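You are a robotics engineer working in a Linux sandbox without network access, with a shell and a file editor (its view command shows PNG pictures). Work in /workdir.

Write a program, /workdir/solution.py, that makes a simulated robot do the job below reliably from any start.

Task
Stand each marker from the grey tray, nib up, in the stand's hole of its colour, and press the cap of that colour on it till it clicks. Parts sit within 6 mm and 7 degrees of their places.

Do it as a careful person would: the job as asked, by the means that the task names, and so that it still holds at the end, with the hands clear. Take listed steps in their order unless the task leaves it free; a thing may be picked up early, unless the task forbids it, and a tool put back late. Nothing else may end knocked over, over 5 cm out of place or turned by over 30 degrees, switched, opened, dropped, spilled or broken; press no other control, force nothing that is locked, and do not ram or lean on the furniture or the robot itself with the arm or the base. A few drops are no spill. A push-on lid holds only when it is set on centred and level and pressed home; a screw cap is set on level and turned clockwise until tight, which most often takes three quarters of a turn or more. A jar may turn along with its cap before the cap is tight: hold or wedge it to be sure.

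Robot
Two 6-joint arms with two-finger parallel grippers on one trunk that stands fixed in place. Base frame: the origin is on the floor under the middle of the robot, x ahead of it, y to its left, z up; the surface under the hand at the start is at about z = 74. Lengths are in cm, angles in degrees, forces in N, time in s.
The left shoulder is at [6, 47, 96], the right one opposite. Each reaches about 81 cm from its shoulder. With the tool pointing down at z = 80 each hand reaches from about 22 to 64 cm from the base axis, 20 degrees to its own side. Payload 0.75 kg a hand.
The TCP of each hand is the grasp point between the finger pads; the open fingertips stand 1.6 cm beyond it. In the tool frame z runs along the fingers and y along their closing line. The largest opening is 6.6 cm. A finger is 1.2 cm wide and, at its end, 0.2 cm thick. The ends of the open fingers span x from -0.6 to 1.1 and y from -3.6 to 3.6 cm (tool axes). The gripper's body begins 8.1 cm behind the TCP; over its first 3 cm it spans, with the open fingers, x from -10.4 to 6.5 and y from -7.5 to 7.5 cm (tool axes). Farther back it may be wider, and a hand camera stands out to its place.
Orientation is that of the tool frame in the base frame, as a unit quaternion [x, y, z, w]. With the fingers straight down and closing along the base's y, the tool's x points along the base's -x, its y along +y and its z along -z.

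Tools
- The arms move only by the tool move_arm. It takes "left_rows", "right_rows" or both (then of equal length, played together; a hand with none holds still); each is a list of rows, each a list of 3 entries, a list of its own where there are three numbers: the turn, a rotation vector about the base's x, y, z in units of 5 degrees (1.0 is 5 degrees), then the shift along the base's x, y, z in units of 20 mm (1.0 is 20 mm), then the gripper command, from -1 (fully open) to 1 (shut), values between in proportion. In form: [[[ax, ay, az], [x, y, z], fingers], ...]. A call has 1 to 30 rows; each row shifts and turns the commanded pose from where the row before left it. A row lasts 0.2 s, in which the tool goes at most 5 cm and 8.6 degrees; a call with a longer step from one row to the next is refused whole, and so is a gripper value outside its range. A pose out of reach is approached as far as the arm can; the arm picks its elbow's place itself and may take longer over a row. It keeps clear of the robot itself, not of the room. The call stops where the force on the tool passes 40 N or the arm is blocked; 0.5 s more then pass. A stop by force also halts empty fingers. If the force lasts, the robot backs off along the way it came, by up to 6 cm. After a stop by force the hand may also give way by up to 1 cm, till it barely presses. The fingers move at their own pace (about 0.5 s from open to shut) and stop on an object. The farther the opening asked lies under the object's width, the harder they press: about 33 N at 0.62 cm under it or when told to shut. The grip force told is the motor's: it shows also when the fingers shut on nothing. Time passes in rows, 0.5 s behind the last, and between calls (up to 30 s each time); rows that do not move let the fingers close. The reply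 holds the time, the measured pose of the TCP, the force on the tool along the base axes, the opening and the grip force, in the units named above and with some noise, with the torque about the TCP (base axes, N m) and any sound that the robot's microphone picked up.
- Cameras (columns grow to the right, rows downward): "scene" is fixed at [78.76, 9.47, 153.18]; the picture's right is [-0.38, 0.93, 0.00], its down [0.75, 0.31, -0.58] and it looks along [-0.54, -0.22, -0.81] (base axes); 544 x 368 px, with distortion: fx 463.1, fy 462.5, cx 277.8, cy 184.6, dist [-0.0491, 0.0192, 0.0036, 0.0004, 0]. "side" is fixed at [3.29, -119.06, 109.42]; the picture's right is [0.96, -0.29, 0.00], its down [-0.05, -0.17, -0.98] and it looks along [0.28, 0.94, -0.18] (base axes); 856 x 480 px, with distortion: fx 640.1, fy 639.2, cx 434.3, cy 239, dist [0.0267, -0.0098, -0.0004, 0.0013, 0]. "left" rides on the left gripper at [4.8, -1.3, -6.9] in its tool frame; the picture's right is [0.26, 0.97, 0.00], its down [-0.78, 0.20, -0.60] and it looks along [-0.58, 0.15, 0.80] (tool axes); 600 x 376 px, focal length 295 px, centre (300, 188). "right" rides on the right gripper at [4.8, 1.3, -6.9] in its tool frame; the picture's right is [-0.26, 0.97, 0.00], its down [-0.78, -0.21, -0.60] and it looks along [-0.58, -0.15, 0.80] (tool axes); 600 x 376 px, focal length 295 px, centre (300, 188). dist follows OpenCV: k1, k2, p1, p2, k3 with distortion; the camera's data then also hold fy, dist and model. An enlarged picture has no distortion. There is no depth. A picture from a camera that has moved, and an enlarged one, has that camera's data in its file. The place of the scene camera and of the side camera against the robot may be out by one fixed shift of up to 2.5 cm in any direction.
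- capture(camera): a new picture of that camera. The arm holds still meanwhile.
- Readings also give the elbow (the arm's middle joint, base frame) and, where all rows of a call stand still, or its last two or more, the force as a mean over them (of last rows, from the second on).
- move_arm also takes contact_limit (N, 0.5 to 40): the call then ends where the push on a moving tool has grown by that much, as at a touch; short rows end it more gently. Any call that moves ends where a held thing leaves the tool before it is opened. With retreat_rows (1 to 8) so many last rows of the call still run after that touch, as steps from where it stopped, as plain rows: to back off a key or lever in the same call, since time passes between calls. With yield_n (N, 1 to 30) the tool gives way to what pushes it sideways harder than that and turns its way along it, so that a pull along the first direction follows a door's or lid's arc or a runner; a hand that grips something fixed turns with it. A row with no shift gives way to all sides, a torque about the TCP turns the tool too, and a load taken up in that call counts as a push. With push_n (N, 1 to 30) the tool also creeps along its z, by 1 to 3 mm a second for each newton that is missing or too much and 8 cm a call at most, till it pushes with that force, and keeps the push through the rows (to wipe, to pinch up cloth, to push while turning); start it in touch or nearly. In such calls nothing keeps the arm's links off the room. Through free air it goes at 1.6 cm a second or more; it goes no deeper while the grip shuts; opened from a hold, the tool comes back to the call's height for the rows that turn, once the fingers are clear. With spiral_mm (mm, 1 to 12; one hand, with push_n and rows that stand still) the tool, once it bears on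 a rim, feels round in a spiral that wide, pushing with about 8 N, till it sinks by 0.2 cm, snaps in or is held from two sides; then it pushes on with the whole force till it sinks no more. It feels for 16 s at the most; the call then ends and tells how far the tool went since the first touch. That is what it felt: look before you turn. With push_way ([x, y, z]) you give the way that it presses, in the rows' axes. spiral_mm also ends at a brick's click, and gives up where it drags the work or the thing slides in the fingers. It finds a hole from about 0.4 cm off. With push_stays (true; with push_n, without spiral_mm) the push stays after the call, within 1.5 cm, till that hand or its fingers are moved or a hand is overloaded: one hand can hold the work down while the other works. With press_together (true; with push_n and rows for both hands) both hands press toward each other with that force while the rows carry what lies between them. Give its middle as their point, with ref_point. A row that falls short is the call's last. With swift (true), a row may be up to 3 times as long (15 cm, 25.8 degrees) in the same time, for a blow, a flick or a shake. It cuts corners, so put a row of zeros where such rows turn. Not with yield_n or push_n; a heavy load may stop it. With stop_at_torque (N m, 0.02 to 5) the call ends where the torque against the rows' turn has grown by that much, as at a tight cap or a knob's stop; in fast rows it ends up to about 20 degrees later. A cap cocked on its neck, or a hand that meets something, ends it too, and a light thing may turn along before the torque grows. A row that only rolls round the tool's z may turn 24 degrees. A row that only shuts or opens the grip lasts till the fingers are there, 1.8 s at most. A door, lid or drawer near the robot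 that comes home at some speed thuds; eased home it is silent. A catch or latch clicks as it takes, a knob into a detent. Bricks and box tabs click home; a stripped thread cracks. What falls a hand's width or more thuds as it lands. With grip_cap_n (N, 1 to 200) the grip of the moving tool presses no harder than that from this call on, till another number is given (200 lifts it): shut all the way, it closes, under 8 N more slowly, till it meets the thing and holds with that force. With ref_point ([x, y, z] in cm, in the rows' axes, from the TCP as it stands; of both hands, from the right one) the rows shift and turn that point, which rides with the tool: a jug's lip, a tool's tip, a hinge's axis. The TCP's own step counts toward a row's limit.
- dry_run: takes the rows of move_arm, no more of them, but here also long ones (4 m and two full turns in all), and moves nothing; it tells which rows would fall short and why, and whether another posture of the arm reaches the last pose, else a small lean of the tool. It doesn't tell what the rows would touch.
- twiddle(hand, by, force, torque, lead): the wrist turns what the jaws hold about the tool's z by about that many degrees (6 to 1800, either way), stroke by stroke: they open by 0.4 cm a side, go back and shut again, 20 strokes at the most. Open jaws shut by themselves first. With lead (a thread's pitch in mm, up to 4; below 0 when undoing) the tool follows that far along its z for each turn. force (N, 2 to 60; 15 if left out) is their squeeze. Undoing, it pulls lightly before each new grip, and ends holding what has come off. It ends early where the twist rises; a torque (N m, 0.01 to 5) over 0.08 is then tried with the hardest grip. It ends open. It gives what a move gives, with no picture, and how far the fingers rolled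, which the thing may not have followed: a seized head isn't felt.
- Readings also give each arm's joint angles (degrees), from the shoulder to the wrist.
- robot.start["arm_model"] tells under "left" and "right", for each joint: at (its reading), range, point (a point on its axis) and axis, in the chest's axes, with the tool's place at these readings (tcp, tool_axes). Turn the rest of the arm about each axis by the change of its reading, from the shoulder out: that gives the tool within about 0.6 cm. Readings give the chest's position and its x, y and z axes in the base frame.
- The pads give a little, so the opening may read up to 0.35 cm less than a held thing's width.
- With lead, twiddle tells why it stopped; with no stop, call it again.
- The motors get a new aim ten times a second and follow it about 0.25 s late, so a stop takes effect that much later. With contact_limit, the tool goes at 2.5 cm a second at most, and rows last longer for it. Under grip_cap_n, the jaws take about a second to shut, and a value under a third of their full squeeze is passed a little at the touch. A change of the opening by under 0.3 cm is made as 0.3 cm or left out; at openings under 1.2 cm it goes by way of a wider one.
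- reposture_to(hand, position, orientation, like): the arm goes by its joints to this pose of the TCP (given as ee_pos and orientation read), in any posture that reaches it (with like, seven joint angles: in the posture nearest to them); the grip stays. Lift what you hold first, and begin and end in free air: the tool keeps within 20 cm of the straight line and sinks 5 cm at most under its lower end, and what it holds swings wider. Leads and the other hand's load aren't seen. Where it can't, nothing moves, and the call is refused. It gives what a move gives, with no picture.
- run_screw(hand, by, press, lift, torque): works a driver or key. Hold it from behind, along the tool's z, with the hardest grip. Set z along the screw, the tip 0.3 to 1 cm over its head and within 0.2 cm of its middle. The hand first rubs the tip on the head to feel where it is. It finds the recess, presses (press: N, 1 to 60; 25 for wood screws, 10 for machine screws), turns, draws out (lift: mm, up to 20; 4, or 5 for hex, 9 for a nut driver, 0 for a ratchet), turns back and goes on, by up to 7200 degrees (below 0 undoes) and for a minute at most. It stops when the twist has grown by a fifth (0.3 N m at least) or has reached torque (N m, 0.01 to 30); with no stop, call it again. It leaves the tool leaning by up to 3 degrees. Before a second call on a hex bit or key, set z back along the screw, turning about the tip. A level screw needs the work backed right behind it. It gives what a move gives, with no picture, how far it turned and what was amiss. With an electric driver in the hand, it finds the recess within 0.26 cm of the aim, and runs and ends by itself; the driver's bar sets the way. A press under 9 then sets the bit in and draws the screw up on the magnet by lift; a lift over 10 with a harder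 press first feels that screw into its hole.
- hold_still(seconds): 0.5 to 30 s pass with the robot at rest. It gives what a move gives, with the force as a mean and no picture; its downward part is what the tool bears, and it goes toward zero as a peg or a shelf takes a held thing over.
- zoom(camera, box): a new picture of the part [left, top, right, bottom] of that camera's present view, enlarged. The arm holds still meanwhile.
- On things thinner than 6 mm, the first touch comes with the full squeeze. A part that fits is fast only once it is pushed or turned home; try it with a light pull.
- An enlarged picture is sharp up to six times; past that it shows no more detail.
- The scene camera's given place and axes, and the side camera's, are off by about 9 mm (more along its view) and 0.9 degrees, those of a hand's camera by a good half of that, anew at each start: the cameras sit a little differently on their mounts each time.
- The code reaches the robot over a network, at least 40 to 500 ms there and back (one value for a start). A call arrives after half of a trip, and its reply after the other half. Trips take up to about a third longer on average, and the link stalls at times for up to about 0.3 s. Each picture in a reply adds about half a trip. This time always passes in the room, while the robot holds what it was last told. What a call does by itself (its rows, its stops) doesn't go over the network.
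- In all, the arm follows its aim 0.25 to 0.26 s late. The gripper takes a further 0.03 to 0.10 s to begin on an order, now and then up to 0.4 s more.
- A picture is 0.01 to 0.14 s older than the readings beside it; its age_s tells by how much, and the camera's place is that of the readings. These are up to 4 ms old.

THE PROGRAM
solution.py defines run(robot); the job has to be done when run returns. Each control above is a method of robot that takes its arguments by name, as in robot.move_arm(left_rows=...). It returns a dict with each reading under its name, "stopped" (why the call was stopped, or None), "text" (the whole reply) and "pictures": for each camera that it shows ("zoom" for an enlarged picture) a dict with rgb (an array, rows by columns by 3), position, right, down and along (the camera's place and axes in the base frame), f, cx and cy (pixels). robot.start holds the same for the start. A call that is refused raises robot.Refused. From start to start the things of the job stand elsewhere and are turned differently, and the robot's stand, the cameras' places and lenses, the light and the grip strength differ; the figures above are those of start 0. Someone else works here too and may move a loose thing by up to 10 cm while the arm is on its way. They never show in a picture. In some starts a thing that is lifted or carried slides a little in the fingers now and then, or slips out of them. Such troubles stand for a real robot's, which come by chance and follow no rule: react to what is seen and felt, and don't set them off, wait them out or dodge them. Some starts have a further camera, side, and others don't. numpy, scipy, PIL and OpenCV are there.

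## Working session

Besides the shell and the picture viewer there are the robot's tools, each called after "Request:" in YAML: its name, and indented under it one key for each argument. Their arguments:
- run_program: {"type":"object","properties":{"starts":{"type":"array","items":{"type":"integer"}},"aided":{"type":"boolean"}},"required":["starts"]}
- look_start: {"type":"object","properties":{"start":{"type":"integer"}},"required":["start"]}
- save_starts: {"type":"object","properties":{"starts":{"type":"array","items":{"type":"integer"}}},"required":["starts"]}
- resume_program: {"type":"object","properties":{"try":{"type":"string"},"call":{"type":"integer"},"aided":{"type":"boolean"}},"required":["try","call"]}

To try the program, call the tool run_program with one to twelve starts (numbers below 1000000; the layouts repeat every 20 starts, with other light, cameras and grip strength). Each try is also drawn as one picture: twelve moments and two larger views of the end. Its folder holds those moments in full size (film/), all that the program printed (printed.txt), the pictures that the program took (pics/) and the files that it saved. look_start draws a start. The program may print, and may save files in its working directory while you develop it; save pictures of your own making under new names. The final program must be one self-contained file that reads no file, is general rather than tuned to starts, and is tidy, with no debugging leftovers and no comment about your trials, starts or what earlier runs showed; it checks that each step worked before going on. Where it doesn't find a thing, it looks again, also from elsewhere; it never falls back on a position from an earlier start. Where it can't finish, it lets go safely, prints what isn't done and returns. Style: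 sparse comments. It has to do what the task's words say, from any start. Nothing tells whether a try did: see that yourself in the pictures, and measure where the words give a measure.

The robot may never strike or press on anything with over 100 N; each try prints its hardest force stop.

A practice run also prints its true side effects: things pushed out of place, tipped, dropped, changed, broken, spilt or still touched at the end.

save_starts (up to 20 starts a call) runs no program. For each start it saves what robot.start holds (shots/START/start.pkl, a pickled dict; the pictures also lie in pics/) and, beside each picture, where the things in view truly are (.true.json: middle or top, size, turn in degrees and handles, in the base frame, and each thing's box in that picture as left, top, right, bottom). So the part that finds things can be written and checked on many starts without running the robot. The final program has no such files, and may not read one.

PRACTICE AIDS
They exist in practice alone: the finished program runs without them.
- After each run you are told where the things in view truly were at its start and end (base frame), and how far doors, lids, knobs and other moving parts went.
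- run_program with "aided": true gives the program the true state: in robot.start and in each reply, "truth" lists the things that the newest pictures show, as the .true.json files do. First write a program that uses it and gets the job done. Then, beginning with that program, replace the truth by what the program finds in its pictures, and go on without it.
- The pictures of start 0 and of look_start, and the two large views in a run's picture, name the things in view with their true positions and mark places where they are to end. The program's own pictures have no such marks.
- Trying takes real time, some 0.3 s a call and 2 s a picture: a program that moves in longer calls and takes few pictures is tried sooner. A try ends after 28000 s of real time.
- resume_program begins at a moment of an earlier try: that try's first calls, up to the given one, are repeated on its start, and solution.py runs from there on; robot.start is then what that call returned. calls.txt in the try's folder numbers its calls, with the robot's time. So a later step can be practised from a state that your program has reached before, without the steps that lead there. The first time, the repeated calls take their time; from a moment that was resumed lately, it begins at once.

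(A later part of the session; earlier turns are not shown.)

```bash
cd /workdir && cat src/g_job.py
```

```text
# ---------------------------------------------------------------- the job

WATCH_ANGLES = 70, 95, 50


class Job(Workplace):

    # -------- choosing a pick

    def direct_pick(self, part, centre, axis, done=(), dearest=np.inf):
        """The best pick after which the part can go straight to its goal, or None."""
        at_goal = self.room(part, self.marker_of(part), done=done)
        return plan_pick(self.room(part, done=done), self.arms, centre, axis,
                         [h for h in side_holds(part, axis) if h[0] < dearest],
                         lambda arm, hold: cost_of(plan_place(at_goal, arm, part, hold, self.goal(part))))

    def any_pick(self, part, *without, done=(), least=.12):
        holds = list(side_holds(part, part.axis))
        if part.kind == 'cap' and is_lying(part.axis):
            holds += end_holds(part)
        return plan_pick(self.room(part, *without, done=done), self.arms, part.centre, part.axis, holds, least=least)

    def best_pick(self, part):
        """A direct pick, unless it is much easier to move the part elsewhere first."""
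        detour = 1 if part.kind == 'cap' else 2.5
        direct = self.direct_pick(part, part.centre, part.axis)
        if cost_of(direct) < detour + 1:
            return direct
        spare = self.any_pick(part)
        return direct if cost_of(direct) < cost_of(spare) + detour else spare or self.any_pick(part, least=-.3)

    # -------- picking

    def hover(self, part, move):
        """Goes to where the hand's camera shows the whole part beyond the open fingers."""
        arm, p, R = move.arm, move.p, move.R
        self.park(arm.other)
        room, inward = self.room(arm=arm), level(heading(arm.shoulder - p))
        ends = np.array([part.at(way * part.length / 2) for way in (1, -1)])
        offsets = -7 * R[:, 2], 7 * UP, 7 * UP + 2 * inward, 4.5 * UP, 11 * UP + 3 * inward, 13 * UP + 6 * inward
        poses = [arm.solve(p + offset + aside * R[:, 0], R) for offset in offsets for aside in (0, 2, 4)]
        for q in sorted((q for q in poses if q is not None), key=lambda q: not arm.has_in_view(q, ends)):
            for opening in (OPEN, 4.6, move.hold.opening):
                if room.clearance(arm, q, opening) > .6:
                    if arm.width > opening + .2:
                        arm.grip(opening)
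                    self.travel(arm, q)
                    if arm.width < opening - .2:
                        arm.grip(opening)
                    return
        self.tried.append(move)
        raise Trouble('no room above the ' + part.name)

    def look_closely(self, arm, part):
        view = arm.look(part.centre, part.length + 3)
        axes = [rot_z(a) @ part.axis for a in rad([0, -8, 8] if part.kind == 'cap' else [0])]
        fits = find_near(part, [view], self.room(), part.at(part.band_middles[0]), axes, .75)
        if fits and fits[0].quality > .5:
            part.note(fits, 1)
            return True
        return False

    def look_aside(self, arm, part, angle):
        """A close look from another side, by that angle from the hand's own."""
        azimuth = heading(part.centre - arm.shoulder)
        poses = [(tool_axes(azimuth + rad(a), rad(pitch), rad(roll)), distance) for distance in (17, 21)
                 for a in (angle, angle / 2) for pitch in (85, 70) for roll in (0, angle)]
        return self.look_from(arm, part.centre, poses, part) and self.look_closely(arm, part)

    def pick(self, part, planner):
        """Plans a pick, checks the part from close by, plans anew if need be, and takes it."""
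        angles = [50, -50]
        for attempt in range(7):
            plan = planner(part)
            if not plan:
                raise Trouble('no way to take the ' + part.name)
            arm = plan.arm
            self.hover(part, plan)
            if not self.look_closely(arm, part):
                self.tried.append(plan)
                if angles and self.look_aside(arm, part, angles.pop()):
                    continue
                part.lose()
                raise Trouble('the %s is not where it was' % part.name)
            if part.certainty < .12 and angles:
                self.look_aside(arm, part, angles.pop())
                continue
            least = min(.3, plan.gap - .1) - .05 * attempt
            move = best_move(self.room(part), arm, plan.hold, part.centre, part.axis, least=least, like=plan.R)
            if move:
                self.take(part, move)
                self.lift(arm, 4)
                return arm
        raise Trouble('no steady view of the ' + part.name)

    def take(self, part, move):
        arm, hold, p, R = move.arm, move.hold, move.p, move.R
        tip = np.array([PAD_X, 0, TIP])
        near = p + 1.5 * unit(UP - R[:, 2])
        self.tried.append(move)
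        arm.grip(hold.opening)
        self.go(arm, arm.line(near, R, .9))
        arm.settle(near, R, tip, .13)
        self.go(arm, arm.line(p, R, .4))
        for left in range(5, -1, -1):
            miss = arm.miss(p, R, tip)
            if not left or miss[2] < -.6 or norm(miss) < .12 or left < 3 and miss[2] > -.25:
                break
            arm.settle(p, R, tip, .12, 1)
        if miss[2] > -.3:
            # Squeezed hard from end to end, a cap's mouth can jam on the fingertip.
            arm.grip(0, GENTLE if is_endwise(hold) else FIRM)
        if arm.opening or not hold.width - .4 < arm.width < hold.width + .03:
            if arm.width < .5:
                part.lose()
            arm.grip(hold.opening)
            self.lift(arm, 4)
            raise Trouble('the fingers missed the ' + part.name)
        p, R = arm.pose()
        axis = hold.axis if is_endwise(hold) else unit(part.axis @ R * [1, 0, 1])
        arm.held = part, hold._replace(centre=(part.centre - p) @ R * [1, 0, 1], axis=axis)

    def put_down(self, arm):
        """Lays what the hand holds on the tray, where it will be easy to take when its turn comes."""
        part, hold = arm.held
        self.park(arm.other)
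        room, parts = self.room(), list(self.parts.values())
        best = np.inf, None, part.centre, part.axis
        for cost, centre, axis in resting_places(room, part, part.axis[2] < .7) + [(20, part.centre, part.axis)]:
            if cost + .7 > best[0]:
                break
            move = best_move(room, arm, hold, centre, axis, least=.3 if cost < 20 else -1)
            if move and cost + move.cost < best[0]:
                onward = self.direct_pick(part, centre, axis, parts[:parts.index(part)], 1.2)
                cost += move.cost + min(cost_of(onward), 6 + .3 * abs(centre[1]))
                best = min(best, (cost, move, centre, axis), key=lambda b: b[0])
        _, move, centre, axis = best
        if not move:
            raise Trouble('no place for the ' + part.name)
        lowest = (move.p + FINGER_POINTS @ move.R.T)[:, 2].min()
        p = move.p + max(0, room.floor(centre) + .1 - lowest) * UP
        self.travel(arm, arm.solve(move.p + 4 * UP, move.R))
        self.go(arm, arm.line(p + .7 * UP, move.R, .8))
        arm.settle(p + .7 * UP, move.R, hold.centre, .15)
        self.go(arm, arm.line(p, move.R, .3))
        arm.held, part.centre, part.axis = None, centre, axis
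        arm.grip(hold.opening)
        self.lift(arm, 4)

    def shift(self, part):
        arm = self.pick(part, self.any_pick)
        self.put_down(arm)

    def make_way(self, part):
        """Moves a loose neighbour aside if it makes this part hard to take."""
        cost = min(cost_of(self.any_pick(part)), 9)
        for other in self.loose() if cost > EASY else []:
            if (other is not part and norm(other.centre - part.centre) < 3 + (other.length + part.length) / 2
                    and cost_of(self.any_pick(part, other)) < cost - 1.5 and cost_of(self.any_pick(other)) < cost):
                self.shift(other)
                return

    def clear_round(self, marker):
        """Moves the loose parts away that would be hard to take once this marker stands."""
        for other in self.loose():
            if other is not marker:
                later = cost_of(self.any_pick(other, done=[marker, self.parts['cap', marker.colour]]))
                if later > EASY and later > cost_of(self.any_pick(other)) + .5:
                    self.make_way(other)
                    self.shift(other)

    def fetch(self, part):
        """Takes the part, if need be by way of another place, and gives the move that brings it to its goal."""
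        self.make_way(part)
        for _ in range(4):
            arm = self.pick(part, self.best_pick)
            move = plan_place(self.room(self.marker_of(part)), arm, part, arm.held[1], self.goal(part))
            if move:
                part.carried = True
                return move
            self.put_down(arm)
        raise Trouble('no hold by which to place the ' + part.name)

    # -------- placing

    def watch(self, arm, angle, target, *without):
        """Brings the other arm's camera to a new place that shows the target at about that angle to the holding fingers."""
        azimuth, last = heading(arm.pose()[1][:, 2]), arm.other.pose()[1]
        angles = sorted((70, 55, 85, 100, 42), key=lambda a: abs(a - angle))
        poses = [(tool_axes(azimuth + arm.side * rad(a), rad(pitch)), distance)
                 for distance in (27, 33) for pitch in (45, 35, 58) for a in angles]
        poses.sort(key=lambda pose: norm(turn_of(pose[0] @ last.T)) < rad(7))
        if not self.look_from(arm.other, target, poses, *without):
            raise Trouble('no view of the stand')

    def check_stand(self, close_view):
        """Gives whether the stand is seen. Raises Trouble if it is no longer where the hands have gone to."""
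        before = self.stand
        seen = self.track_stand([close_view], near=True) or self.track_stand([arm.look() for arm in self.arms])
        if norm((self.stand - before) * [1, 1, 1, 8]) > 1.5:
            raise Trouble('the stand has moved')
        return seen

    def measure_hold(self, arm, views):
        """Notes how the part lies in the hand. Gives whether it was seen there."""
        part, hold = arm.held
        p, R = arm.pose()
        fit = find_held(part, hold, views, p, R)
        if fit.quality > .25:
            arm.held = part, hold._replace(centre=(fit.centre - p) @ R, axis=fit.axis @ R)
        return fit.quality > .25

    def measure_standing(self, part, views, least=.35):
        """Notes where the part stands. Gives how far that is above its goal, or infinity if it isn't seen."""
        fit = find_standing(part, views, self.mouth(part.colour), self.goal(part))
        height = (fit.centre - self.goal(part))[2]
        if fit.quality < least or height < -.5:
            return np.inf
        part.centre, part.axis = fit.centre, fit.axis
        return height

    def top_view(self, arm, part):
        return arm.look(self.goal(part) + (part.length / 2 - 2) * UP, 9)

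    def bring(self, arm, end, axis=UP, step=.6, within=None):
        """Brings the held part's foot there, turning the hand as little as can be. Gives how high it stayed."""
        part, hold = arm.held
        foot = hold.centre - hold.axis * part.length / 2
        R = arm.pose()[1]
        for _ in range(2):
            R = turn(np.cross(R @ hold.axis, axis)) @ R
        self.go(arm, arm.line(end - R @ foot, R, step))
        if within:
            arm.settle(end - R @ foot, R, foot, within)
        return -arm.miss(end - R @ foot, R, foot)[2]

    def let_go(self, arm):
        """Opens the hand, draws it back and checks that the part is in its place."""
        part, arm.held = arm.held[0], None
        arm.grip(2 * part.radius + 1)
        p, R = arm.pose()
        part.centre, part.axis = self.goal(part), UP
        self.go(arm, arm.line(p - 4 * level(heading(R[:, 2])) + 3 * UP, R, .8))
        part.placed = self.measure_standing(part, [self.top_view(a, part) for a in self.arms]) < .5
        if not part.placed:
            raise Trouble('the %s is not seen in its place' % part.name)

    def insert(self, arm, marker, depth, angle):
        self.watch(arm, angle, self.mouth(marker.colour) + 4 * UP)
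        for _ in range(3):
            below = arm.other.look(self.mouth(marker.colour) + UP, 10)
            if not self.check_stand(below):
                return False
            mouth = self.mouth(marker.colour)
            if not self.measure_hold(arm, [below, arm.other.look(mouth + 10 * UP, 11), arm.look()]):
                return False
            before = arm.pose()[0]
            self.bring(arm, mouth + .5 * UP, within=.1)
            if norm((arm.pose()[0] - before)[:2]) < .5:
                break
        if self.bring(arm, mouth - 1.2 * UP, step=.35) < .6 and self.bring(arm, mouth - (depth - .2) * UP) < .8:
            return True
        self.bring(arm, mouth + 1.5 * UP)
        return False

    def stand_marker(self, marker):
        self.clear_round(marker)
        move = self.fetch(marker)
        arm, mouth = move.arm, self.mouth(marker.colour)
        depth = mouth[2] - (move.p + move.R @ move.hold.centre)[2] + marker.length / 2
        self.travel(arm, arm.solve(move.p + (depth + 1.5) * UP, move.R))
        if not any(self.insert(arm, marker, depth, angle) for angle in WATCH_ANGLES):
            raise Trouble('the %s does not go in' % marker.name)
        self.let_go(arm)

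    def set_on(self, arm, marker, angle):
        cap = arm.held[0]
        self.watch(arm, angle, self.mouth(cap.colour) + 5 * UP, marker)
        self.check_stand(arm.other.look(self.mouth(marker.colour), 10))
        for _ in range(3):
            nib = marker.at(marker.length / 2)
            views = [arm.other.look(nib, 10), arm.look(nib, 9)]
            marker.placed = self.measure_standing(marker, views) < np.inf
            if not (marker.placed and self.measure_hold(arm, views)):
                return False
            before = arm.pose()[0]
            self.bring(arm, marker.at(marker.length / 2 + .4), marker.axis, within=.09)
            if norm((arm.pose()[0] - before)[:2]) < .4:
                break
        seat = marker.bands[0][-1][0]
        arm.clicked = False
        if all(self.bring(arm, marker.at(seat + h), marker.axis, .3) < .7 or arm.clicked for h in (1, 0)):
            hold = arm.held[1]
            cap.certainty += 1
            arm.press(hold.centre - hold.axis * cap.length / 2, 27)
        if not arm.clicked:
            cap.certainty -= .2
            self.bring(arm, marker.at(marker.length / 2 + 1), marker.axis)
        return arm.clicked

    def cap_marker(self, cap):
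        marker = self.marker_of(cap)
        move = self.fetch(cap)
        arm = move.arm
        self.travel(arm, arm.solve(move.p + 4 * UP, move.R))
        if not any(self.set_on(arm, marker, angle) for angle in WATCH_ANGLES):
            hold = arm.held[1]
            if cap.certainty < 0:
                arm.held, cap.certainty = (cap, hold._replace(axis=-hold.axis)), -cap.certainty
            raise Trouble('the %s does not click' % cap.name)
        self.let_go(arm)

    def press_home(self, part):
        """Takes hold of a part that has got to its place but may not be right down, and presses it."""
        move = plan_pick(self.room(part, self.marker_of(part)), self.arms, part.centre, UP, side_holds(part, UP))
        if not move:
            raise Trouble('no way to press the ' + part.name)
        arm = move.arm
        self.hover(part, move)
        self.watch(arm, WATCH_ANGLES[0], part.centre, part, self.marker_of(part))
        self.take(part, move)
        arm.clicked = False
        arm.press(arm.held[1].centre, 27 if part.kind == 'cap' else 9)
        self.let_go(arm)

    # -------- all in all

    def free_hands(self):
        for arm in self.arms:
            if arm.held:
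                arm.follow([])
                if arm.width > .5:
                    self.put_down(arm)
                else:
                    arm.held[0].centre = arm.held = None

    def inspect_goal(self, part):
        """Looks with both hands for the part in its hole or on its marker. Gives what measure_standing gives."""
        target, views = self.goal(part) + (part.length / 2 - 2) * UP, []
        for arm in self.busier_first():
            self.park(arm.other)
            poses = [(tool_axes(-arm.side * rad(azimuth), rad(pitch)), 22) for pitch in (55, 70) for azimuth in (40, 20, 60)]
            if self.look_from(arm, target, poses, part, self.marker_of(part)):
                views.append(self.top_view(arm, part))
        return self.measure_standing(part, views, .45) if views else np.inf

    def place(self, part):
        self.free_hands()
        if part.carried and (part.centre is None or norm(part.centre - self.goal(part)) < 3):
            part.centre = None
            height = self.inspect_goal(part)
            part.placed = part.kind == 'marker' and height < .5
            if height < np.inf:
                return part.placed or self.press_home(part)
        if self.upset or part.centre is None:
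            self.survey()
        if part.centre is None:
            raise Trouble('the %s was not found' % part.name)
        (self.stand_marker if part.kind == 'marker' else self.cap_marker)(part)

    def work(self):
        self.locate_stand()
        self.calibrate()
        while self.surveys < 3 and len(self.loose()) < len(self.parts):
            self.survey()
        for colour in np.repeat(ORDER * 3, 6):
            marker, cap = self.parts['marker', colour], self.parts['cap', colour]
            if not cap.placed:
                self.attempt(self.place, cap if marker.placed else marker)

    def attempt(self, step, *arguments):
        try:
            step(*arguments)
        except (Trouble, self.arms[0].robot.Refused) as trouble:
            print(trouble)
            self.upset = True

    def finish(self):
        self.attempt(self.free_hands)
        for arm in self.arms * 2:
            self.attempt(self.park, arm)


def run(robot):
    job = Job(robot)
    job.attempt(job.work)
    job.finish()
    missing = [part.name for part in job.parts.values() if not part.placed]
    print('Not done: ' + ', '.join(missing) if missing else 'All markers stand in their holes with their caps on.')
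```

```bash
cd /workdir && cat src/e_find.py
```

```text
# ---------------------------------------------------------------- finding the parts

def shifts_in(a, b, span, step):
    offsets = np.arange(-span, span + step / 2, step)
    return grid(offsets, offsets).reshape(-1, 2) @ np.array([a, b])


def disc(cells):
    return cv2.getStructuringElement(cv2.MORPH_ELLIPSE, (cells, cells))


def peaks(places, values, count, least):
    """The places of the highest values, no two of them close together."""
    places, values = places.reshape(-1, 3), values.flatten()
    for _ in range(count):
        if values.max(initial=0) >= least:
            place = places[values.argmax()]
            values[norm(places - place, axis=1) < 2.4] = 0
            yield place


def refine_loose(part, views, room, centre, axis):
    """Fits a part that rests on the tray or the table both ways round. The better fit comes first."""
    lying = is_lying(axis)
    height = room.resting(part, centre, axis)[2]

    def prior(c, a):
        return soften(np.r_[(c[2] - height) / .08, a[2:] / .02 if lying else a[:2] / .04], 8)
    _, centre, axis = part.fit(views, centre, axis, prior)
    turned = centre + 2 * np.mean(part.band_middles) * axis, -axis
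    fits = [part.fit(views, c, a, prior, (.2, .12)) for c, a in ((centre, axis), turned)]
    return sorted((Fit(quality + .4 * part.nib_shown(views, c, a), c, a) for quality, c, a in fits), key=quality_of)[::-1]


def find_near(part, views, room, spot, axes, span):
    """Looks for a loose part with its main band about that spot and its axis among those given."""
    starts = [(room.resting(part, spot, axis) - part.band_middles[0] * axis, axis) for axis in axes]
    score, centre, axis = part.match(views, starts, shifts_in(level(0), level(np.pi / 2), span, .25), part.bands[:2])
    return refine_loose(part, views, room, centre, axis) if score > .25 else None


def find_anywhere(part, views, room):
    """The fits of a loose part at all spots of its colour on the table round the stand."""
    plane = room.stand[:3] + grid(np.arange(-22, 17, .25), np.arange(-50, 50, .25), [.6])[:, :, 0]
    paint = cv2.morphologyEx(paint_at(views, plane, part.colour), cv2.MORPH_CLOSE, disc(2))
    blobs = cv2.morphologyEx(paint, cv2.MORPH_OPEN, disc(3)) - cv2.morphologyEx(paint, cv2.MORPH_OPEN, disc(13))
    blobs[box_gaps(room.local(plane.reshape(-1, 3)), BLOCKS[:1]).reshape(paint.shape) < 0] = 0
    blurred = cv2.GaussianBlur(blobs, None, 2)
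    for spot in peaks(plane, blurred, 16, .3):
        showing = [v for v in views if v.clear(v.project(spot + circle(8) * 1.5)).mean() > .7]
        showing = sorted(showing, key=lambda v: norm(v.t - spot))[:3]
        if showing and part.kind == 'cap':
            yield from (find_near(part, showing, room, spot, axes, 1.25) for axes in (circle(24)[:12], [UP]))
        elif showing:
            apart = np.abs(norm(plane - spot, axis=-1) - np.ptp(part.band_middles)) < .6
            for foot in peaks(plane[apart], blurred[apart], 3, .05):
                more = [v for v in views if v not in showing and v.clear(v.project(foot))][:2]
                axes = [rot_z(a) @ unit(spot - foot) for a in rad([-4, -2, 0, 2, 4])]
                yield find_near(part, showing + more, room, spot, axes, .75)


def find_held(part, hold, views, p, R):
    """Where a held part is now: as expected, unless the pictures show clearly that it has slid or swung."""
    centre, axis, pad, closing = p + R @ hold.centre, R @ hold.axis, p + R @ [PAD_X, 0, 1], R[:, 1]
    starts = [(pad + M @ (centre - pad), M @ axis) for M in (turn(closing * a) for a in rad(np.arange(-24, 25, 3)))]
    _, start, way = part.match(views, starts, shifts_in(axis, np.cross(axis, closing), 1.2, .2), part.bands[:2])

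    def firm(c, a):
        return np.r_[(c - p) @ closing / .08, a @ closing / .02, (c - centre) / .15, (a - axis) / .015]

    def loose(c, a):
        return np.r_[firm(c, a)[:2], soften((c - centre) / .3, 1), soften((a - axis) / .05, 1)]
    slid = max(part.fit(views, start, way, loose), part.fit(views, centre, axis, loose), key=quality_of)
    return likelier(part.fit(views, centre, axis, firm), slid)


def find_standing(part, views, mouth, centre):
    """Fits a part that is expected upright about there, over the mouth of its hole."""
    bands = part.bands[::2]
    shifts = grid(*[np.arange(-.8, 1, .2)] * 2, np.arange(-.4, 2.5, .2)).reshape(-1, 3)
    _, start, _ = part.match(views, [(centre, UP)], shifts, bands)

    def loose(c, a):
        foot = c + a * (mouth[2] - 1.5 - c[2]) / a[2]
        return np.r_[(foot - mouth)[:2] / .12, a[:2] / .06, soften((c - centre)[2:] / .12, 2)]

    def firm(c, a):
        return np.r_[loose(c, a)[:2], a[:2] / .012, (c - centre)[2:] / .12]
    return likelier(part.fit(views, centre, UP, firm, bands=bands), part.fit(views, start, UP, loose, bands=bands))


def likelier(expected, other):
    return other if other.quality > expected.quality + .12 else expected
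```

```bash
cd /workdir && cat src/a_kin.py src/b_see.py
```

```text
"""Stands eight markers nib up in their stand and presses the caps on.

Both arms first calibrate themselves on the coloured rings of the stand. Markers and caps
are then found by fitting their known shapes to the hand cameras' pictures. One arm works
while the other watches. Lengths are in cm, angles in radians.
"""
import itertools
from collections import namedtuple

import cv2
import numpy as np
from numpy import degrees as deg, radians as rad
from numpy.linalg import norm
from scipy.optimize import least_squares
from scipy.spatial.transform import Rotation

UP = np.array([0., 0., 1.])


def rot_y(a):
    c, s = np.cos(a), np.sin(a)
    return np.array([[c, 0, s], [0, 1, 0], [-s, 0, c]])


def rot_z(a):
    c, s = np.cos(a), np.sin(a)
    return np.array([[c, -s, 0], [s, c, 0], [0, 0, 1]])


def turn(v):
    return cv2.Rodrigues(np.array(v, float))[0]


def turn_of(R):
    return Rotation.from_matrix(R).as_rotvec()


def unit(v):
    return v / (norm(v, axis=-1, keepdims=True) + 1e-12)


def wrap(a):
    return (a + np.pi) % (2 * np.pi) - np.pi


def heading(v):
    return np.arctan2(v[1], v[0])


def level(a):
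    return np.array([np.cos(a), np.sin(a), 0.])


def circle(n):
    a = np.arange(n) * 2 * np.pi / n
    return np.stack([np.cos(a), np.sin(a), 0 * a], 1)


def grid(*axes):
    return np.stack(np.meshgrid(*axes, indexing='ij'), -1)


def soften(miss, scale):
    return scale * np.sign(miss) * np.sqrt(np.log1p((miss / scale) ** 2))


def tool_axes(azimuth, pitch, roll=0.):
    """The tool points along azimuth, pitch below the horizontal, with its camera underneath."""
    return rot_z(azimuth) @ rot_y(np.pi / 2 + pitch) @ rot_z(roll)


class Trouble(Exception):
    """A step did not work out."""


# ---------------------------------------------------------------- arms

UPPER_ARM, FOREARM, HAND, BEND = np.hypot(30, 6), 30., 19.97, np.arctan2(6, 30)
LOWEST = rad([-172, -100, 27, -171, 14, -171])
HIGHEST = rad([172, 67, 170, 171, 122, 171])
RESERVE = rad([2, 2, 9, 2, 3, 2])
FRICTION, LOAD_FRICTION = rad([.12, .2, .42, .2, .2, .25]), rad([0, .07, 0, 0, 0, 0])
SAG = rad([0, .135, .08, 1.2, .2, 0])
COMPLIANCE = rad([.22, .22, .2, 1.07, .46, 1.5])
JOINT_STEP, JOINT_SCATTER = rad([.03, .03, .04, .08, .06, .15]), rad([.07, .12, .18, .22, .16, .25])
OPEN, GENTLE, FIRM = 6.6, 8, 200
# Sections of a finger: z, least and greatest x, and its inner and outer face counted from the opening.
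FINGER = np.array([[1.55, -.15, .95, 0, .2], [0, -.65, 1.35, .1, .9], [-2, -1.5, 1.9, .3, 1.9],
                   [-5, -2.7, 3.1, .6, 2.9], [-7.7, -2.2, 2.2, .6, 2.9]])


def finger_corners(width, side):
    return np.array([[(x, side * (width / 2 + y), z) for x, y in ((x0, y0), (x1, y0), (x1 - .45 * (y1 - y0), y1), (x0, y1))]
                     for z, x0, x1, y0, y1 in FINGER])


class Arm:
    """Joint-space control of one arm. All poses are true ones: readings plus calibration."""

    def __init__(self, robot, name):
        self.robot, self.name = robot, name
        self.side = 1 if name == 'left' else -1
        self.shoulder = np.array([6., 47. * self.side, 96.])
        self.offset = np.zeros(6)
        self.mount = np.zeros(6)
        self.opening = OPEN
        self.held = None
        self.other = None
        self.clicked = False
        self.read(robot.start)
        self.aim = self.reading
        self.read_camera(robot.start['pictures'][name])

    def frames(self, q):
        base = rot_z(q[0])
        elbow = self.shoulder + base @ rot_y(q[1] + BEND)[:, 2] * UPPER_ARM
        fore = base @ rot_y(q[1] + q[2])
        wrist = elbow + fore[:, 2] * FOREARM
        rolled = fore @ rot_z(q[3])
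        R = rolled @ rot_y(q[4]) @ rot_z(q[5])
        axes = np.array([UP, base[:, 1], base[:, 1], fore[:, 2], rolled[:, 1], R[:, 2]])
        pivots = np.array([self.shoulder, self.shoulder, elbow, wrist, wrist, wrist])
        return wrist + R[:, 2] * HAND, R, axes, pivots

    def pose(self, q=None):
        return self.frames(self.q if q is None else q)[:2]

    def jacobian(self, q, point=np.zeros(3)):
        p, R, axes, pivots = self.frames(q)
        return np.vstack([np.cross(axes, p + R @ point - pivots).T, axes.T])

    def solve(self, p, R, reserve=0):
        w = p - R[:, 2] * HAND - self.shoulder
        c = (w @ w - UPPER_ARM ** 2 - FOREARM ** 2) / (2 * UPPER_ARM * FOREARM)
        if abs(c) >= 1:
            return None
        b = np.arccos(c)
        lean = np.arctan2(norm(w[:2]), w[2]) - np.arctan2(FOREARM * np.sin(b), UPPER_ARM + FOREARM * c)
        M = (rot_z(heading(w)) @ rot_y(lean + b)).T @ R
        q = np.array([heading(w), lean - BEND, b + BEND, np.arctan2(M[1, 2], M[0, 2]),
                      np.arccos(np.clip(M[2, 2], -1, 1)), np.arctan2(M[2, 1], -M[2, 0])])
        return q if (q - self.offset > LOWEST - reserve).all() and (q - self.offset < HIGHEST + reserve).all() else None

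    def load(self, q):
        p, R, axes, pivots = self.frames(q)
        elbow, wrist = pivots[2], pivots[3]
        torque = np.zeros(6)
        for last, centre, kg in ((1, (self.shoulder + elbow) / 2, .8), (2, .4 * elbow + .6 * wrist, .95),
                                 (4, wrist + 8 * R[:, 2], .85)):
            torque[:last + 1] += (axes * np.cross(centre - pivots, UP)).sum(1)[:last + 1] * .098 * kg
        return torque

    @property
    def q(self):
        return self.reading + self.offset

    def read(self, reply):
        n, s = self.name, -self.side
        q = rad(np.delete(reply[n + '_joint angles'], 2)) * [s, 1, 1, s, 1, s]
        p, R = self.pose(q)
        miss = np.r_[reply[n + '_ee_pos'] - p, turn_of(Rotation.from_quat(reply[n + '_orientation']).as_matrix() @ R.T)]
        w = np.repeat([1 / .015, 1 / rad(.06)], 3)
        J = self.jacobian(q) * w[:, None]
        self.reading = q + np.linalg.solve(J.T @ J + np.eye(6) / rad(.05) ** 2, J.T @ (miss * w))
        self.width = reply[n + '_gripper_width']
        self.clicked |= any(sound in str(reply.get('heard')) for sound in ('snap', 'click'))

    def read_camera(self, picture):
        p, R = self.pose(self.reading)
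        axes, place = camera_frame(picture)
        self.camera = R.T @ axes, R.T @ (place - p)
        self.lens = picture['f'], np.array([picture['cx'], picture['cy']]), np.array(picture['rgb'].shape[1::-1])
        self.tint = tint_of(picture['rgb'])

    def camera_pose(self, p, R):
        axes, place = self.camera
        return R @ axes @ turn(self.mount[:3]), p + R @ (place + self.mount[3:])

    def view_pose(self, target, R, distance):
        """The joint angles that show the target above the fingers from that distance, or None."""
        axes, place = self.camera
        return self.solve(target - R @ (place + axes @ unit(np.array([0, -.3, 1])) * distance), R)

    def has_in_view(self, q, X):
        R, t = self.camera_pose(*self.pose(q))
        f, middle, _ = self.lens
        rays = (X - t) @ R
        return (np.abs(rays[:, :2]) * f < (middle - 20) * rays[:, 2:]).all()

    def follow(self, path, rest=2, lead=1., **options):
        """Runs through joint positions, one to a row. Each joint is led by its friction and let go at the end."""
        last, way = self.q, np.zeros(6)
        aim = self.aim
        aims = [aim + SAG * self.load(last)]
        for q in path:
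            moves = np.abs(q - last) > JOINT_STEP
            way, last = np.where(moves, np.sign(q - last), way), np.where(moves, q, last)
            aim, load = np.where(moves, q - self.offset, aim), self.load(q)
            slack = lead * way * (FRICTION + LOAD_FRICTION * np.abs(load))
            aims.append(aim + SAG * load + slack)
        reply = self.send(aims + aims[-1:] * rest + [aim + SAG * self.load(last)], **options)
        self.aim = self.reading if reply['stopped'] else aim + .5 * np.abs(way) * (self.reading - aim)
        return reply

    def send(self, aims, **options):
        fingers = float(np.clip(1 - 2 * self.opening / OPEN, -1, 1))
        poses = [self.pose(q) for q in aims]
        rows = []
        for (p0, R0), (p1, R1) in zip(poses, poses[1:]):
            spin, shift = deg(turn_of(R1 @ R0.T)) / 5, (p1 - p0) / 2
            n = int(max(norm(spin) / 1.65, norm(shift) / 2.4)) + 1
            rows += [[(spin / n).tolist(), (shift / n).tolist(), fingers]] * n
        parts = -(-len(rows) // 30)
        for i in range(parts):
            part = rows[i * len(rows) // parts:(i + 1) * len(rows) // parts]
            reply = self.robot.move_arm(**{self.name + '_rows': part}, **options)
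            self.read(reply)
            if reply['stopped']:
                break
        return reply

    def sweep(self, q0, q1, step=3.):
        n = int(max(norm(self.pose(q1)[0] - self.pose(q0)[0]) / step, norm(q1 - q0) / rad(2 * step))) + 2
        return [q0 + (q1 - q0) * t * t * (3 - 2 * t) for t in np.arange(1, n + 1) / n]

    def line(self, p1, R1, step=1.):
        p0, R0 = self.pose()
        spin = turn_of(R1 @ R0.T)
        n = int(max(norm(p1 - p0) / step, norm(spin) / rad(4 * step))) + 1
        path = [self.solve(p0 + (p1 - p0) * t, turn(spin * t) @ R0, RESERVE) for t in np.arange(1, n + 1) / n]
        if any(q is None for q in path):
            raise Trouble('a pose is out of reach')
        return path

    def miss(self, p, R, point):
        """The shift of that point of the tool, and three times the turn, that are still wanted for a pose."""
        p0, R0 = self.pose()
        return np.r_[p + R @ point - p0 - R0 @ point, 3 * turn_of(R @ R0.T)]

    def settle(self, p, R, point, within, tries=7):
        """Corrects the pose until that point of the tool is in place, moving as few joints as will do."""
        for _ in range(tries):
            miss = self.miss(p, R, point)
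            if norm(miss) < within:
                return
            J = self.jacobian(self.q, point) * np.repeat([1, 3], 3)[:, None]
            scatter = (JOINT_SCATTER * norm(J, axis=0)) ** 2
            steps = [np.linalg.lstsq(np.vstack([J * used, np.eye(6)]), np.r_[miss, np.zeros(6)], rcond=None)[0]
                     for used in itertools.product((0, 1), repeat=6)]
            step = min(steps, key=lambda s: norm(J @ s - miss) ** 2 + (scatter @ (np.abs(s) > 1e-6) if s.any() else 9))
            self.follow([self.q + step], lead=.85)

    def press(self, point, most):
        """Pushes down with that point of the tool, harder and harder, till a click is heard."""
        aim, force = self.aim + SAG * self.load(self.q), 0
        give = COMPLIANCE * (self.jacobian(self.q, point)[:3].T @ -UP) / 100
        while force < most and not self.clicked:
            if self.send([aim + give * (force + more) for more in (0, 1.5, 3, 3)])['stopped']:
                self.aim = self.reading
                return
            force += 3
        self.send([aim + give * force * share for share in (1, .7, .3, 0, 0)])

    def grip(self, opening, squeeze=FIRM):
        self.opening = opening
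        self.follow([], rest=1, grip_cap_n=squeeze)

    def look(self, at=None, span=None):
        """A picture from the hand's camera, enlarged to show span cm around a point if one is given."""
        if at is None:
            picture = self.robot.capture(camera=self.name)['pictures'][self.name]
            self.tint = tint_of(picture['rgb'])
            return View(picture, self)
        R, t = self.camera_pose(*self.pose())
        f, middle, size = self.lens
        ray = (at - t) @ R
        half = size / 2 * np.clip(span * f / ray[2] / size[1], 1 / 5, 1)
        pixel = np.clip(ray[:2] / ray[2] * f + middle, half, size - half)
        box = np.round(np.r_[pixel - half, pixel + half]).astype(int).tolist()
        return View(self.robot.zoom(camera=self.name, box=box)['pictures']['zoom'], self)


# ---------------------------------------------------------------- pictures

COLOURS = ['orange', 'purple', 'pink', 'yellow', 'green', 'red', 'blue', 'black']
# hue, its spread, least saturation
PAINT = {'red': (2, 13, .3), 'orange': (24, 12, .6), 'yellow': (50, 12, .42), 'green': (142, 30, .28),
         'blue': (234, 18, .28), 'purple': (266, 18, .28), 'pink': (327, 18, .28)}


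def ramp(x, zero, one):
    return np.clip((x - zero) / (one - zero), 0, 1)


def likeness(rgb, colour):
    """From 0 to 1: how well white-balanced pixels match a colour."""
    hsv = cv2.cvtColor(rgb.reshape(-1, 1, 3), cv2.COLOR_RGB2HSV).reshape(rgb.shape)
    h, s, v = hsv[..., 0], hsv[..., 1], hsv[..., 2]
    if colour == 'black':
        return ramp(v, .5, .3) * ramp(s * v, .12, .07)
    hue, spread, least = PAINT[colour]
    return ramp(np.abs((h - hue + 180) % 360 - 180), spread, .6 * spread) * ramp(s, least, least + .12) * ramp(v, .08, .16)


def strength(rgb, colour):
    """Like likeness, but without thresholds, so that it falls most steeply at a glossy part's very rim."""
    hsv = cv2.cvtColor(rgb.reshape(-1, 1, 3), cv2.COLOR_RGB2HSV).reshape(rgb.shape)
    h, s, v = hsv[..., 0], hsv[..., 1], hsv[..., 2]
    if colour == 'black':
        return ramp(np.log(v + .1), .1, -1.8) * ramp(s * v, .2, .06)
    hue, spread, _ = PAINT[colour]
    return ramp(np.abs((h - hue + 180) % 360 - 180), 1.6 * spread, .8 * spread) * s * v / (v + .05)


def white_of(rgb):
    x = rgb[::3, ::3].reshape(-1, 3).astype(np.float32) + 1
    grey = x[np.ptp(x, axis=1) < .3 * x.mean(1)]
    if len(grey) < 50:
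        grey = x
    return np.median(grey[grey.mean(1) >= np.percentile(grey.mean(1), 80)], 0)


def tint_of(rgb):
    white = white_of(rgb)
    return white / white.mean()


def camera_frame(picture):
    axes = np.array([picture['right'], picture['down'], picture['along']]).T
    return Rotation.from_matrix(axes).as_matrix(), np.array(picture['position'], float)


class View:
    """A white-balanced picture and the calibrated pose of its camera."""

    def __init__(self, picture, arm):
        self.rgb = picture['rgb'] / (arm.tint * white_of(picture['rgb']).mean())
        self.f, self.centre = picture['f'], np.array([picture['cx'], picture['cy']]) - .5
        self.size = np.array(self.rgb.shape[1::-1])
        self.arm, self.reading, self.width = arm, arm.reading, arm.width
        p, R = arm.pose(arm.reading)
        axes, place = camera_frame(picture)
        self.in_tool = R.T @ axes, R.T @ (place - p)
        self.locate(arm.offset, arm.mount)
        self.paints = {}
        self.free = np.ones(self.rgb.shape[:2], np.uint8)
        for hand in (arm, arm.other):
            self.cover_fingers(*hand.pose(), hand.width)

    def cover_fingers(self, p, R, width):
        for side in (1, -1):
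            corners = p + finger_corners(width, side) @ R.T
            for X in map(np.vstack, zip(corners, corners[1:])):
                if ((X - self.t) @ self.R)[:, 2].min() > .3:
                    hull = cv2.convexHull(np.int32(np.clip(self.project(X), -2e4, 2e4)))
                    cv2.fillConvexPoly(self.free, hull, 0)
                    cv2.polylines(self.free, [hull], True, 0, 3 + int(.2 * self.scale(p)))

    def locate(self, offset, mount):
        self.tool = p, R = self.arm.pose(self.reading + offset)
        self.R = R @ self.in_tool[0] @ turn(mount[:3])
        self.t = p + R @ (self.in_tool[1] + mount[3:])

    def project(self, X, R=None, t=None):
        Y = (X - (self.t if t is None else t)) @ (self.R if R is None else R)
        return Y[..., :2] / np.maximum(Y[..., 2:], .1) * self.f + self.centre

    def shows(self, uv, margin=3):
        return ((uv > margin) & (uv < self.size - 1 - margin)).all(-1)

    def clear(self, uv):
        return self.shows(uv) & (self.sample(uv, self.free) > 0)

    def scale(self, X):
        return self.f / np.maximum((X - self.t) @ self.R[:, 2], 1)

    def paint(self, colour):
        if colour not in self.paints:
            self.paints[colour] = likeness(self.rgb, colour)
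        return self.paints[colour]

    def sample(self, uv, image=None):
        image = self.rgb if image is None else image
        flat = uv.reshape(-1, 2).astype(np.float32)
        padded = np.vstack([flat, np.zeros((-len(flat) % 512, 2), np.float32)]).reshape(-1, 512, 2)
        values = cv2.remap(image, padded, None, cv2.INTER_LINEAR, borderValue=0)
        return values.reshape((-1,) + image.shape[2:])[:len(flat)].reshape(uv.shape[:-1] + image.shape[2:])

    def edges(self, uv, normals, colour, reach):
        """Seeks along the normals where the colour ends. Gives the places, which were found, and what lies outside."""
        steps = np.arange(-int(2 * reach) - 6, int(2 * reach) + 7) * .5
        lines = self.sample(uv[:, None] + normals[:, None] * steps[:, None])
        drop = cv2.filter2D(likeness(lines, colour), -1, np.float32([[1, 1, 1, 1, 0, -1, -1, -1, -1]]) / 4)[:, 6:-6]
        best = np.argmax(drop - .1 * (steps[6:-6] / reach) ** 2, 1)
        rows = np.arange(len(uv))
        window = lines[rows[:, None], best[:, None] + np.arange(1, 12)]
        outside = window[:, -2:].mean(1)
        step = window[:, :2].mean(1) - outside
        share = ((window - outside[:, None]) * step[:, None]).sum(2) / ((step ** 2).sum(1)[:, None] + 1e-6)
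        fine = (share[:, 1:-1].sum(1) - 4.5) * .5
        found = uv + normals * (steps[best + 6] + fine - .15)[:, None]
        good = (drop[rows, best] > .4) & self.shows(found, 4) & (np.abs(fine) < 1.5) & (norm(step, axis=1) > .08)
        return found, good, outside

    def rims(self, uv, normals, colour, reach, inset):
        """Seeks along the normals where a part of that colour ends. Gives the places and which were found."""
        span, depth = int(2 * reach) + 1, int(2 * inset) + 2
        steps = np.arange(-span - depth - 6, span + 7) * .5
        lines = self.sample(uv[:, None] + normals[:, None] * steps[:, None])
        kernel = np.float32([[.3, .7, 1, 1, .6, 0, -.6, -1, -1, -.7, -.3]]) / 3.6
        drop = cv2.filter2D(strength(lines, colour), -1, kernel)[:, depth + 6:-6]
        inside = likeness(lines, colour)[:, 6:-depth - 6]
        score = drop * inside * (1 - .3 * np.linspace(-1, 1, 2 * span + 1) ** 2)
        score[:, 1:-1] *= (drop[:, 1:-1] >= drop[:, :-2]) & (drop[:, 1:-1] >= drop[:, 2:])
        rows, best = np.arange(len(uv)), score[:, 1:-1].argmax(1) + 1
        before, peak, after = (drop[rows, best + i] for i in (-1, 0, 1))
        fine = np.clip(.5 * (after - before) / (2 * peak - before - after + 1e-6), -.5, .5)
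        return uv + normals * .5 * (best - span + fine)[:, None], score[rows, best] > .06


def paint_at(views, X, colour):
    """How well the places X match a colour, as a mean over the views that show them."""
    paint, seen = np.zeros((2,) + X.shape[:-1])
    for view in views:
        uv = view.project(X)
        clear = view.clear(uv)
        paint, seen = paint + clear * view.sample(uv, view.paint(colour)), seen + clear
    return np.float32(paint / np.maximum(seen, 1))


# ---------------------------------------------------------------- the stand

# The stand's frame lies on the tray's floor, under the middle of the holes.
FLOOR = 74.4
HOLES = np.array([[(i // 4 - .5) * 4.6, (i % 4 - 1.5) * 4.8, 4.5 + i // 4 * 1.585] for i in range(8)])
RING_OUTER, RING_INNER = (1.714, 1.74), (1.08, 1.134)

# A view, the pixels of the holes' middles in it and which of the rings were well seen.
Sighting = namedtuple('Sighting', 'view pixels seen')


def on_stand(stand, X):
    """From the stand's frame (x, y, z, yaw) to the base frame."""
    return X @ rot_z(stand[3]).T + stand[:3]


def seek_stand(views, around, span, turns, cell=.25):
    """The score and the pose at which the pattern of coloured rings matches the pictures best. turns are in degrees."""
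    offsets = np.arange(-span - 10, span + 10, cell)
    n, edge = len(offsets), int(10 / cell)
    r = norm(grid(*[np.arange(-8, 9) * cell] * 2), axis=-1)
    annulus = np.float32((r > 1) & (r < 1.8))
    maps = []
    for colour, hole in zip(COLOURS[:7], HOLES):
        plane = grid(offsets + around[0], offsets + around[1], [around[2] + hole[2]])[:, :, 0]
        match = cv2.filter2D(paint_at(views, plane, colour), -1, annulus / annulus.sum())
        maps.append(np.sqrt(np.maximum(match, 0)))
    best = 0, around
    for yaw in around[3] + rad(turns):
        cells = np.round(HOLES @ rot_z(yaw).T / cell).astype(int)
        score = sum(m[edge + i:n - edge + i, edge + j:n - edge + j] for m, (i, j, _) in zip(maps, cells))
        i, j = np.unravel_index(score.argmax(), score.shape)
        if score[i, j] > best[0]:
            best = score[i, j], np.array([around[0] + offsets[edge + i], around[1] + offsets[edge + j], around[2], yaw])
    return best


def sight_stand(view, stand, least):
    """Fits the rings' edges. Gives a Sighting, or None if fewer than least rings are well seen."""
    R, t = view.R, view.t
    rim = circle(36)
    for reach in (10, 7, 4, 2.5, 2):
        points, pixels, normals, seen = [], [], [], np.zeros(8)
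        for i, colour in enumerate(COLOURS):
            rims = [on_stand(stand, HOLES[i] + rim * r[i // 4]) for r in (RING_OUTER, RING_INNER)]
            outer, inner = (view.project(X, R, t) for X in rims)
            along = np.roll(outer, -1, 0) - np.roll(outer, 1, 0)
            n = unit(along[:, ::-1] * [1, -1])
            n *= np.sign(((outer - inner) * n).sum())
            wide = ((outer - inner) * n).sum(1) > 3.2
            for X, uv, way in [(rims[0], outer, n), (rims[1], inner, -n)][:1 if reach > 3 else 2]:
                found, good, beyond = view.edges(uv, way, colour, reach)
                if reach < 3:
                    good &= wide & (beyond[:, 0] > 1.15 * beyond[:, 2]) & (beyond[:, 0] > .25)
                points.append(X[good]), pixels.append(found[good]), normals.append(way[good])
                seen[i] += good.sum()
        points, pixels, normals = map(np.vstack, (points, pixels, normals))
        if len(points) < 40:
            return None

        def misses(x):
            return np.r_[((view.project(points, R @ turn(x[:3]), t + x[3:]) - pixels) * normals).sum(1), 10 * x[:3], .5 * x[3:]]
        fit = least_squares(misses, np.zeros(6), loss='cauchy', f_scale=reach / 5, xtol=1e-4)
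        R, t = R @ turn(fit.x[:3]), t + fit.x[3:]
    if (seen > 20).sum() < least or np.median(np.abs(fit.fun)) > .45:
        return None
    return Sighting(view, view.project(on_stand(stand, HOLES), R, t), seen > 20)


def moved_stand(stand, sightings):
    """The stand's pose after these sightings. Mostly it stays put, but its tray is loose."""
    def misses(x):
        holes, shifts = on_stand(stand + np.insert(x[:3], 2, 0), HOLES), x[3:].reshape(-1, 2)
        errors = [(view.project(holes) - pixels)[seen] / view.scale(stand[:3]) + shift
                  for (view, pixels, seen), shift in zip(sightings, shifts)]
        return np.r_[np.vstack(errors).ravel() / .03, x[3:] / .04, soften(x[:3] / [.08, .08, .004], 1)]
    x = np.zeros(3 + 2 * len(sightings))
    return stand + np.insert(least_squares(misses, x, x_scale=np.r_[1, 1, .1, x[3:] + 1]).x[:3], 2, 0)


def calibrate(arms, stand, sightings):
    """Fits the stand's pose, the joints' zero errors and the cameras' mounts to all sightings of the stand."""
    spread = np.r_[rad([1, .8, .8, 3, 1.5, 2.5]), rad([.5] * 3), [.5] * 3]

    def misses(x):
        out = [(x[2:3] - FLOOR) / .3, x[4:16] / spread, x[16:] / spread]
        for view, pixels, seen in sightings:
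            own = x[4:].reshape(2, 12)[arms.index(view.arm)]
            view.locate(own[:6], own[6:])
            out.append((view.project(on_stand(x[:4], HOLES)) - pixels)[seen].ravel() / (view.f / 600))
        return np.concatenate(out)
    x = np.concatenate([stand] + [np.r_[arm.offset, arm.mount] for arm in arms])
    fit = least_squares(misses, x, x_scale=np.r_[1, 1, 1, .02, spread, spread], loss='soft_l1', f_scale=2, xtol=1e-5)
    misses(fit.x)
    for arm, own in zip(arms, fit.x[4:].reshape(2, 12)):
        arm.offset, arm.mount = own[:6], own[6:]
    return fit.x[:4]
```

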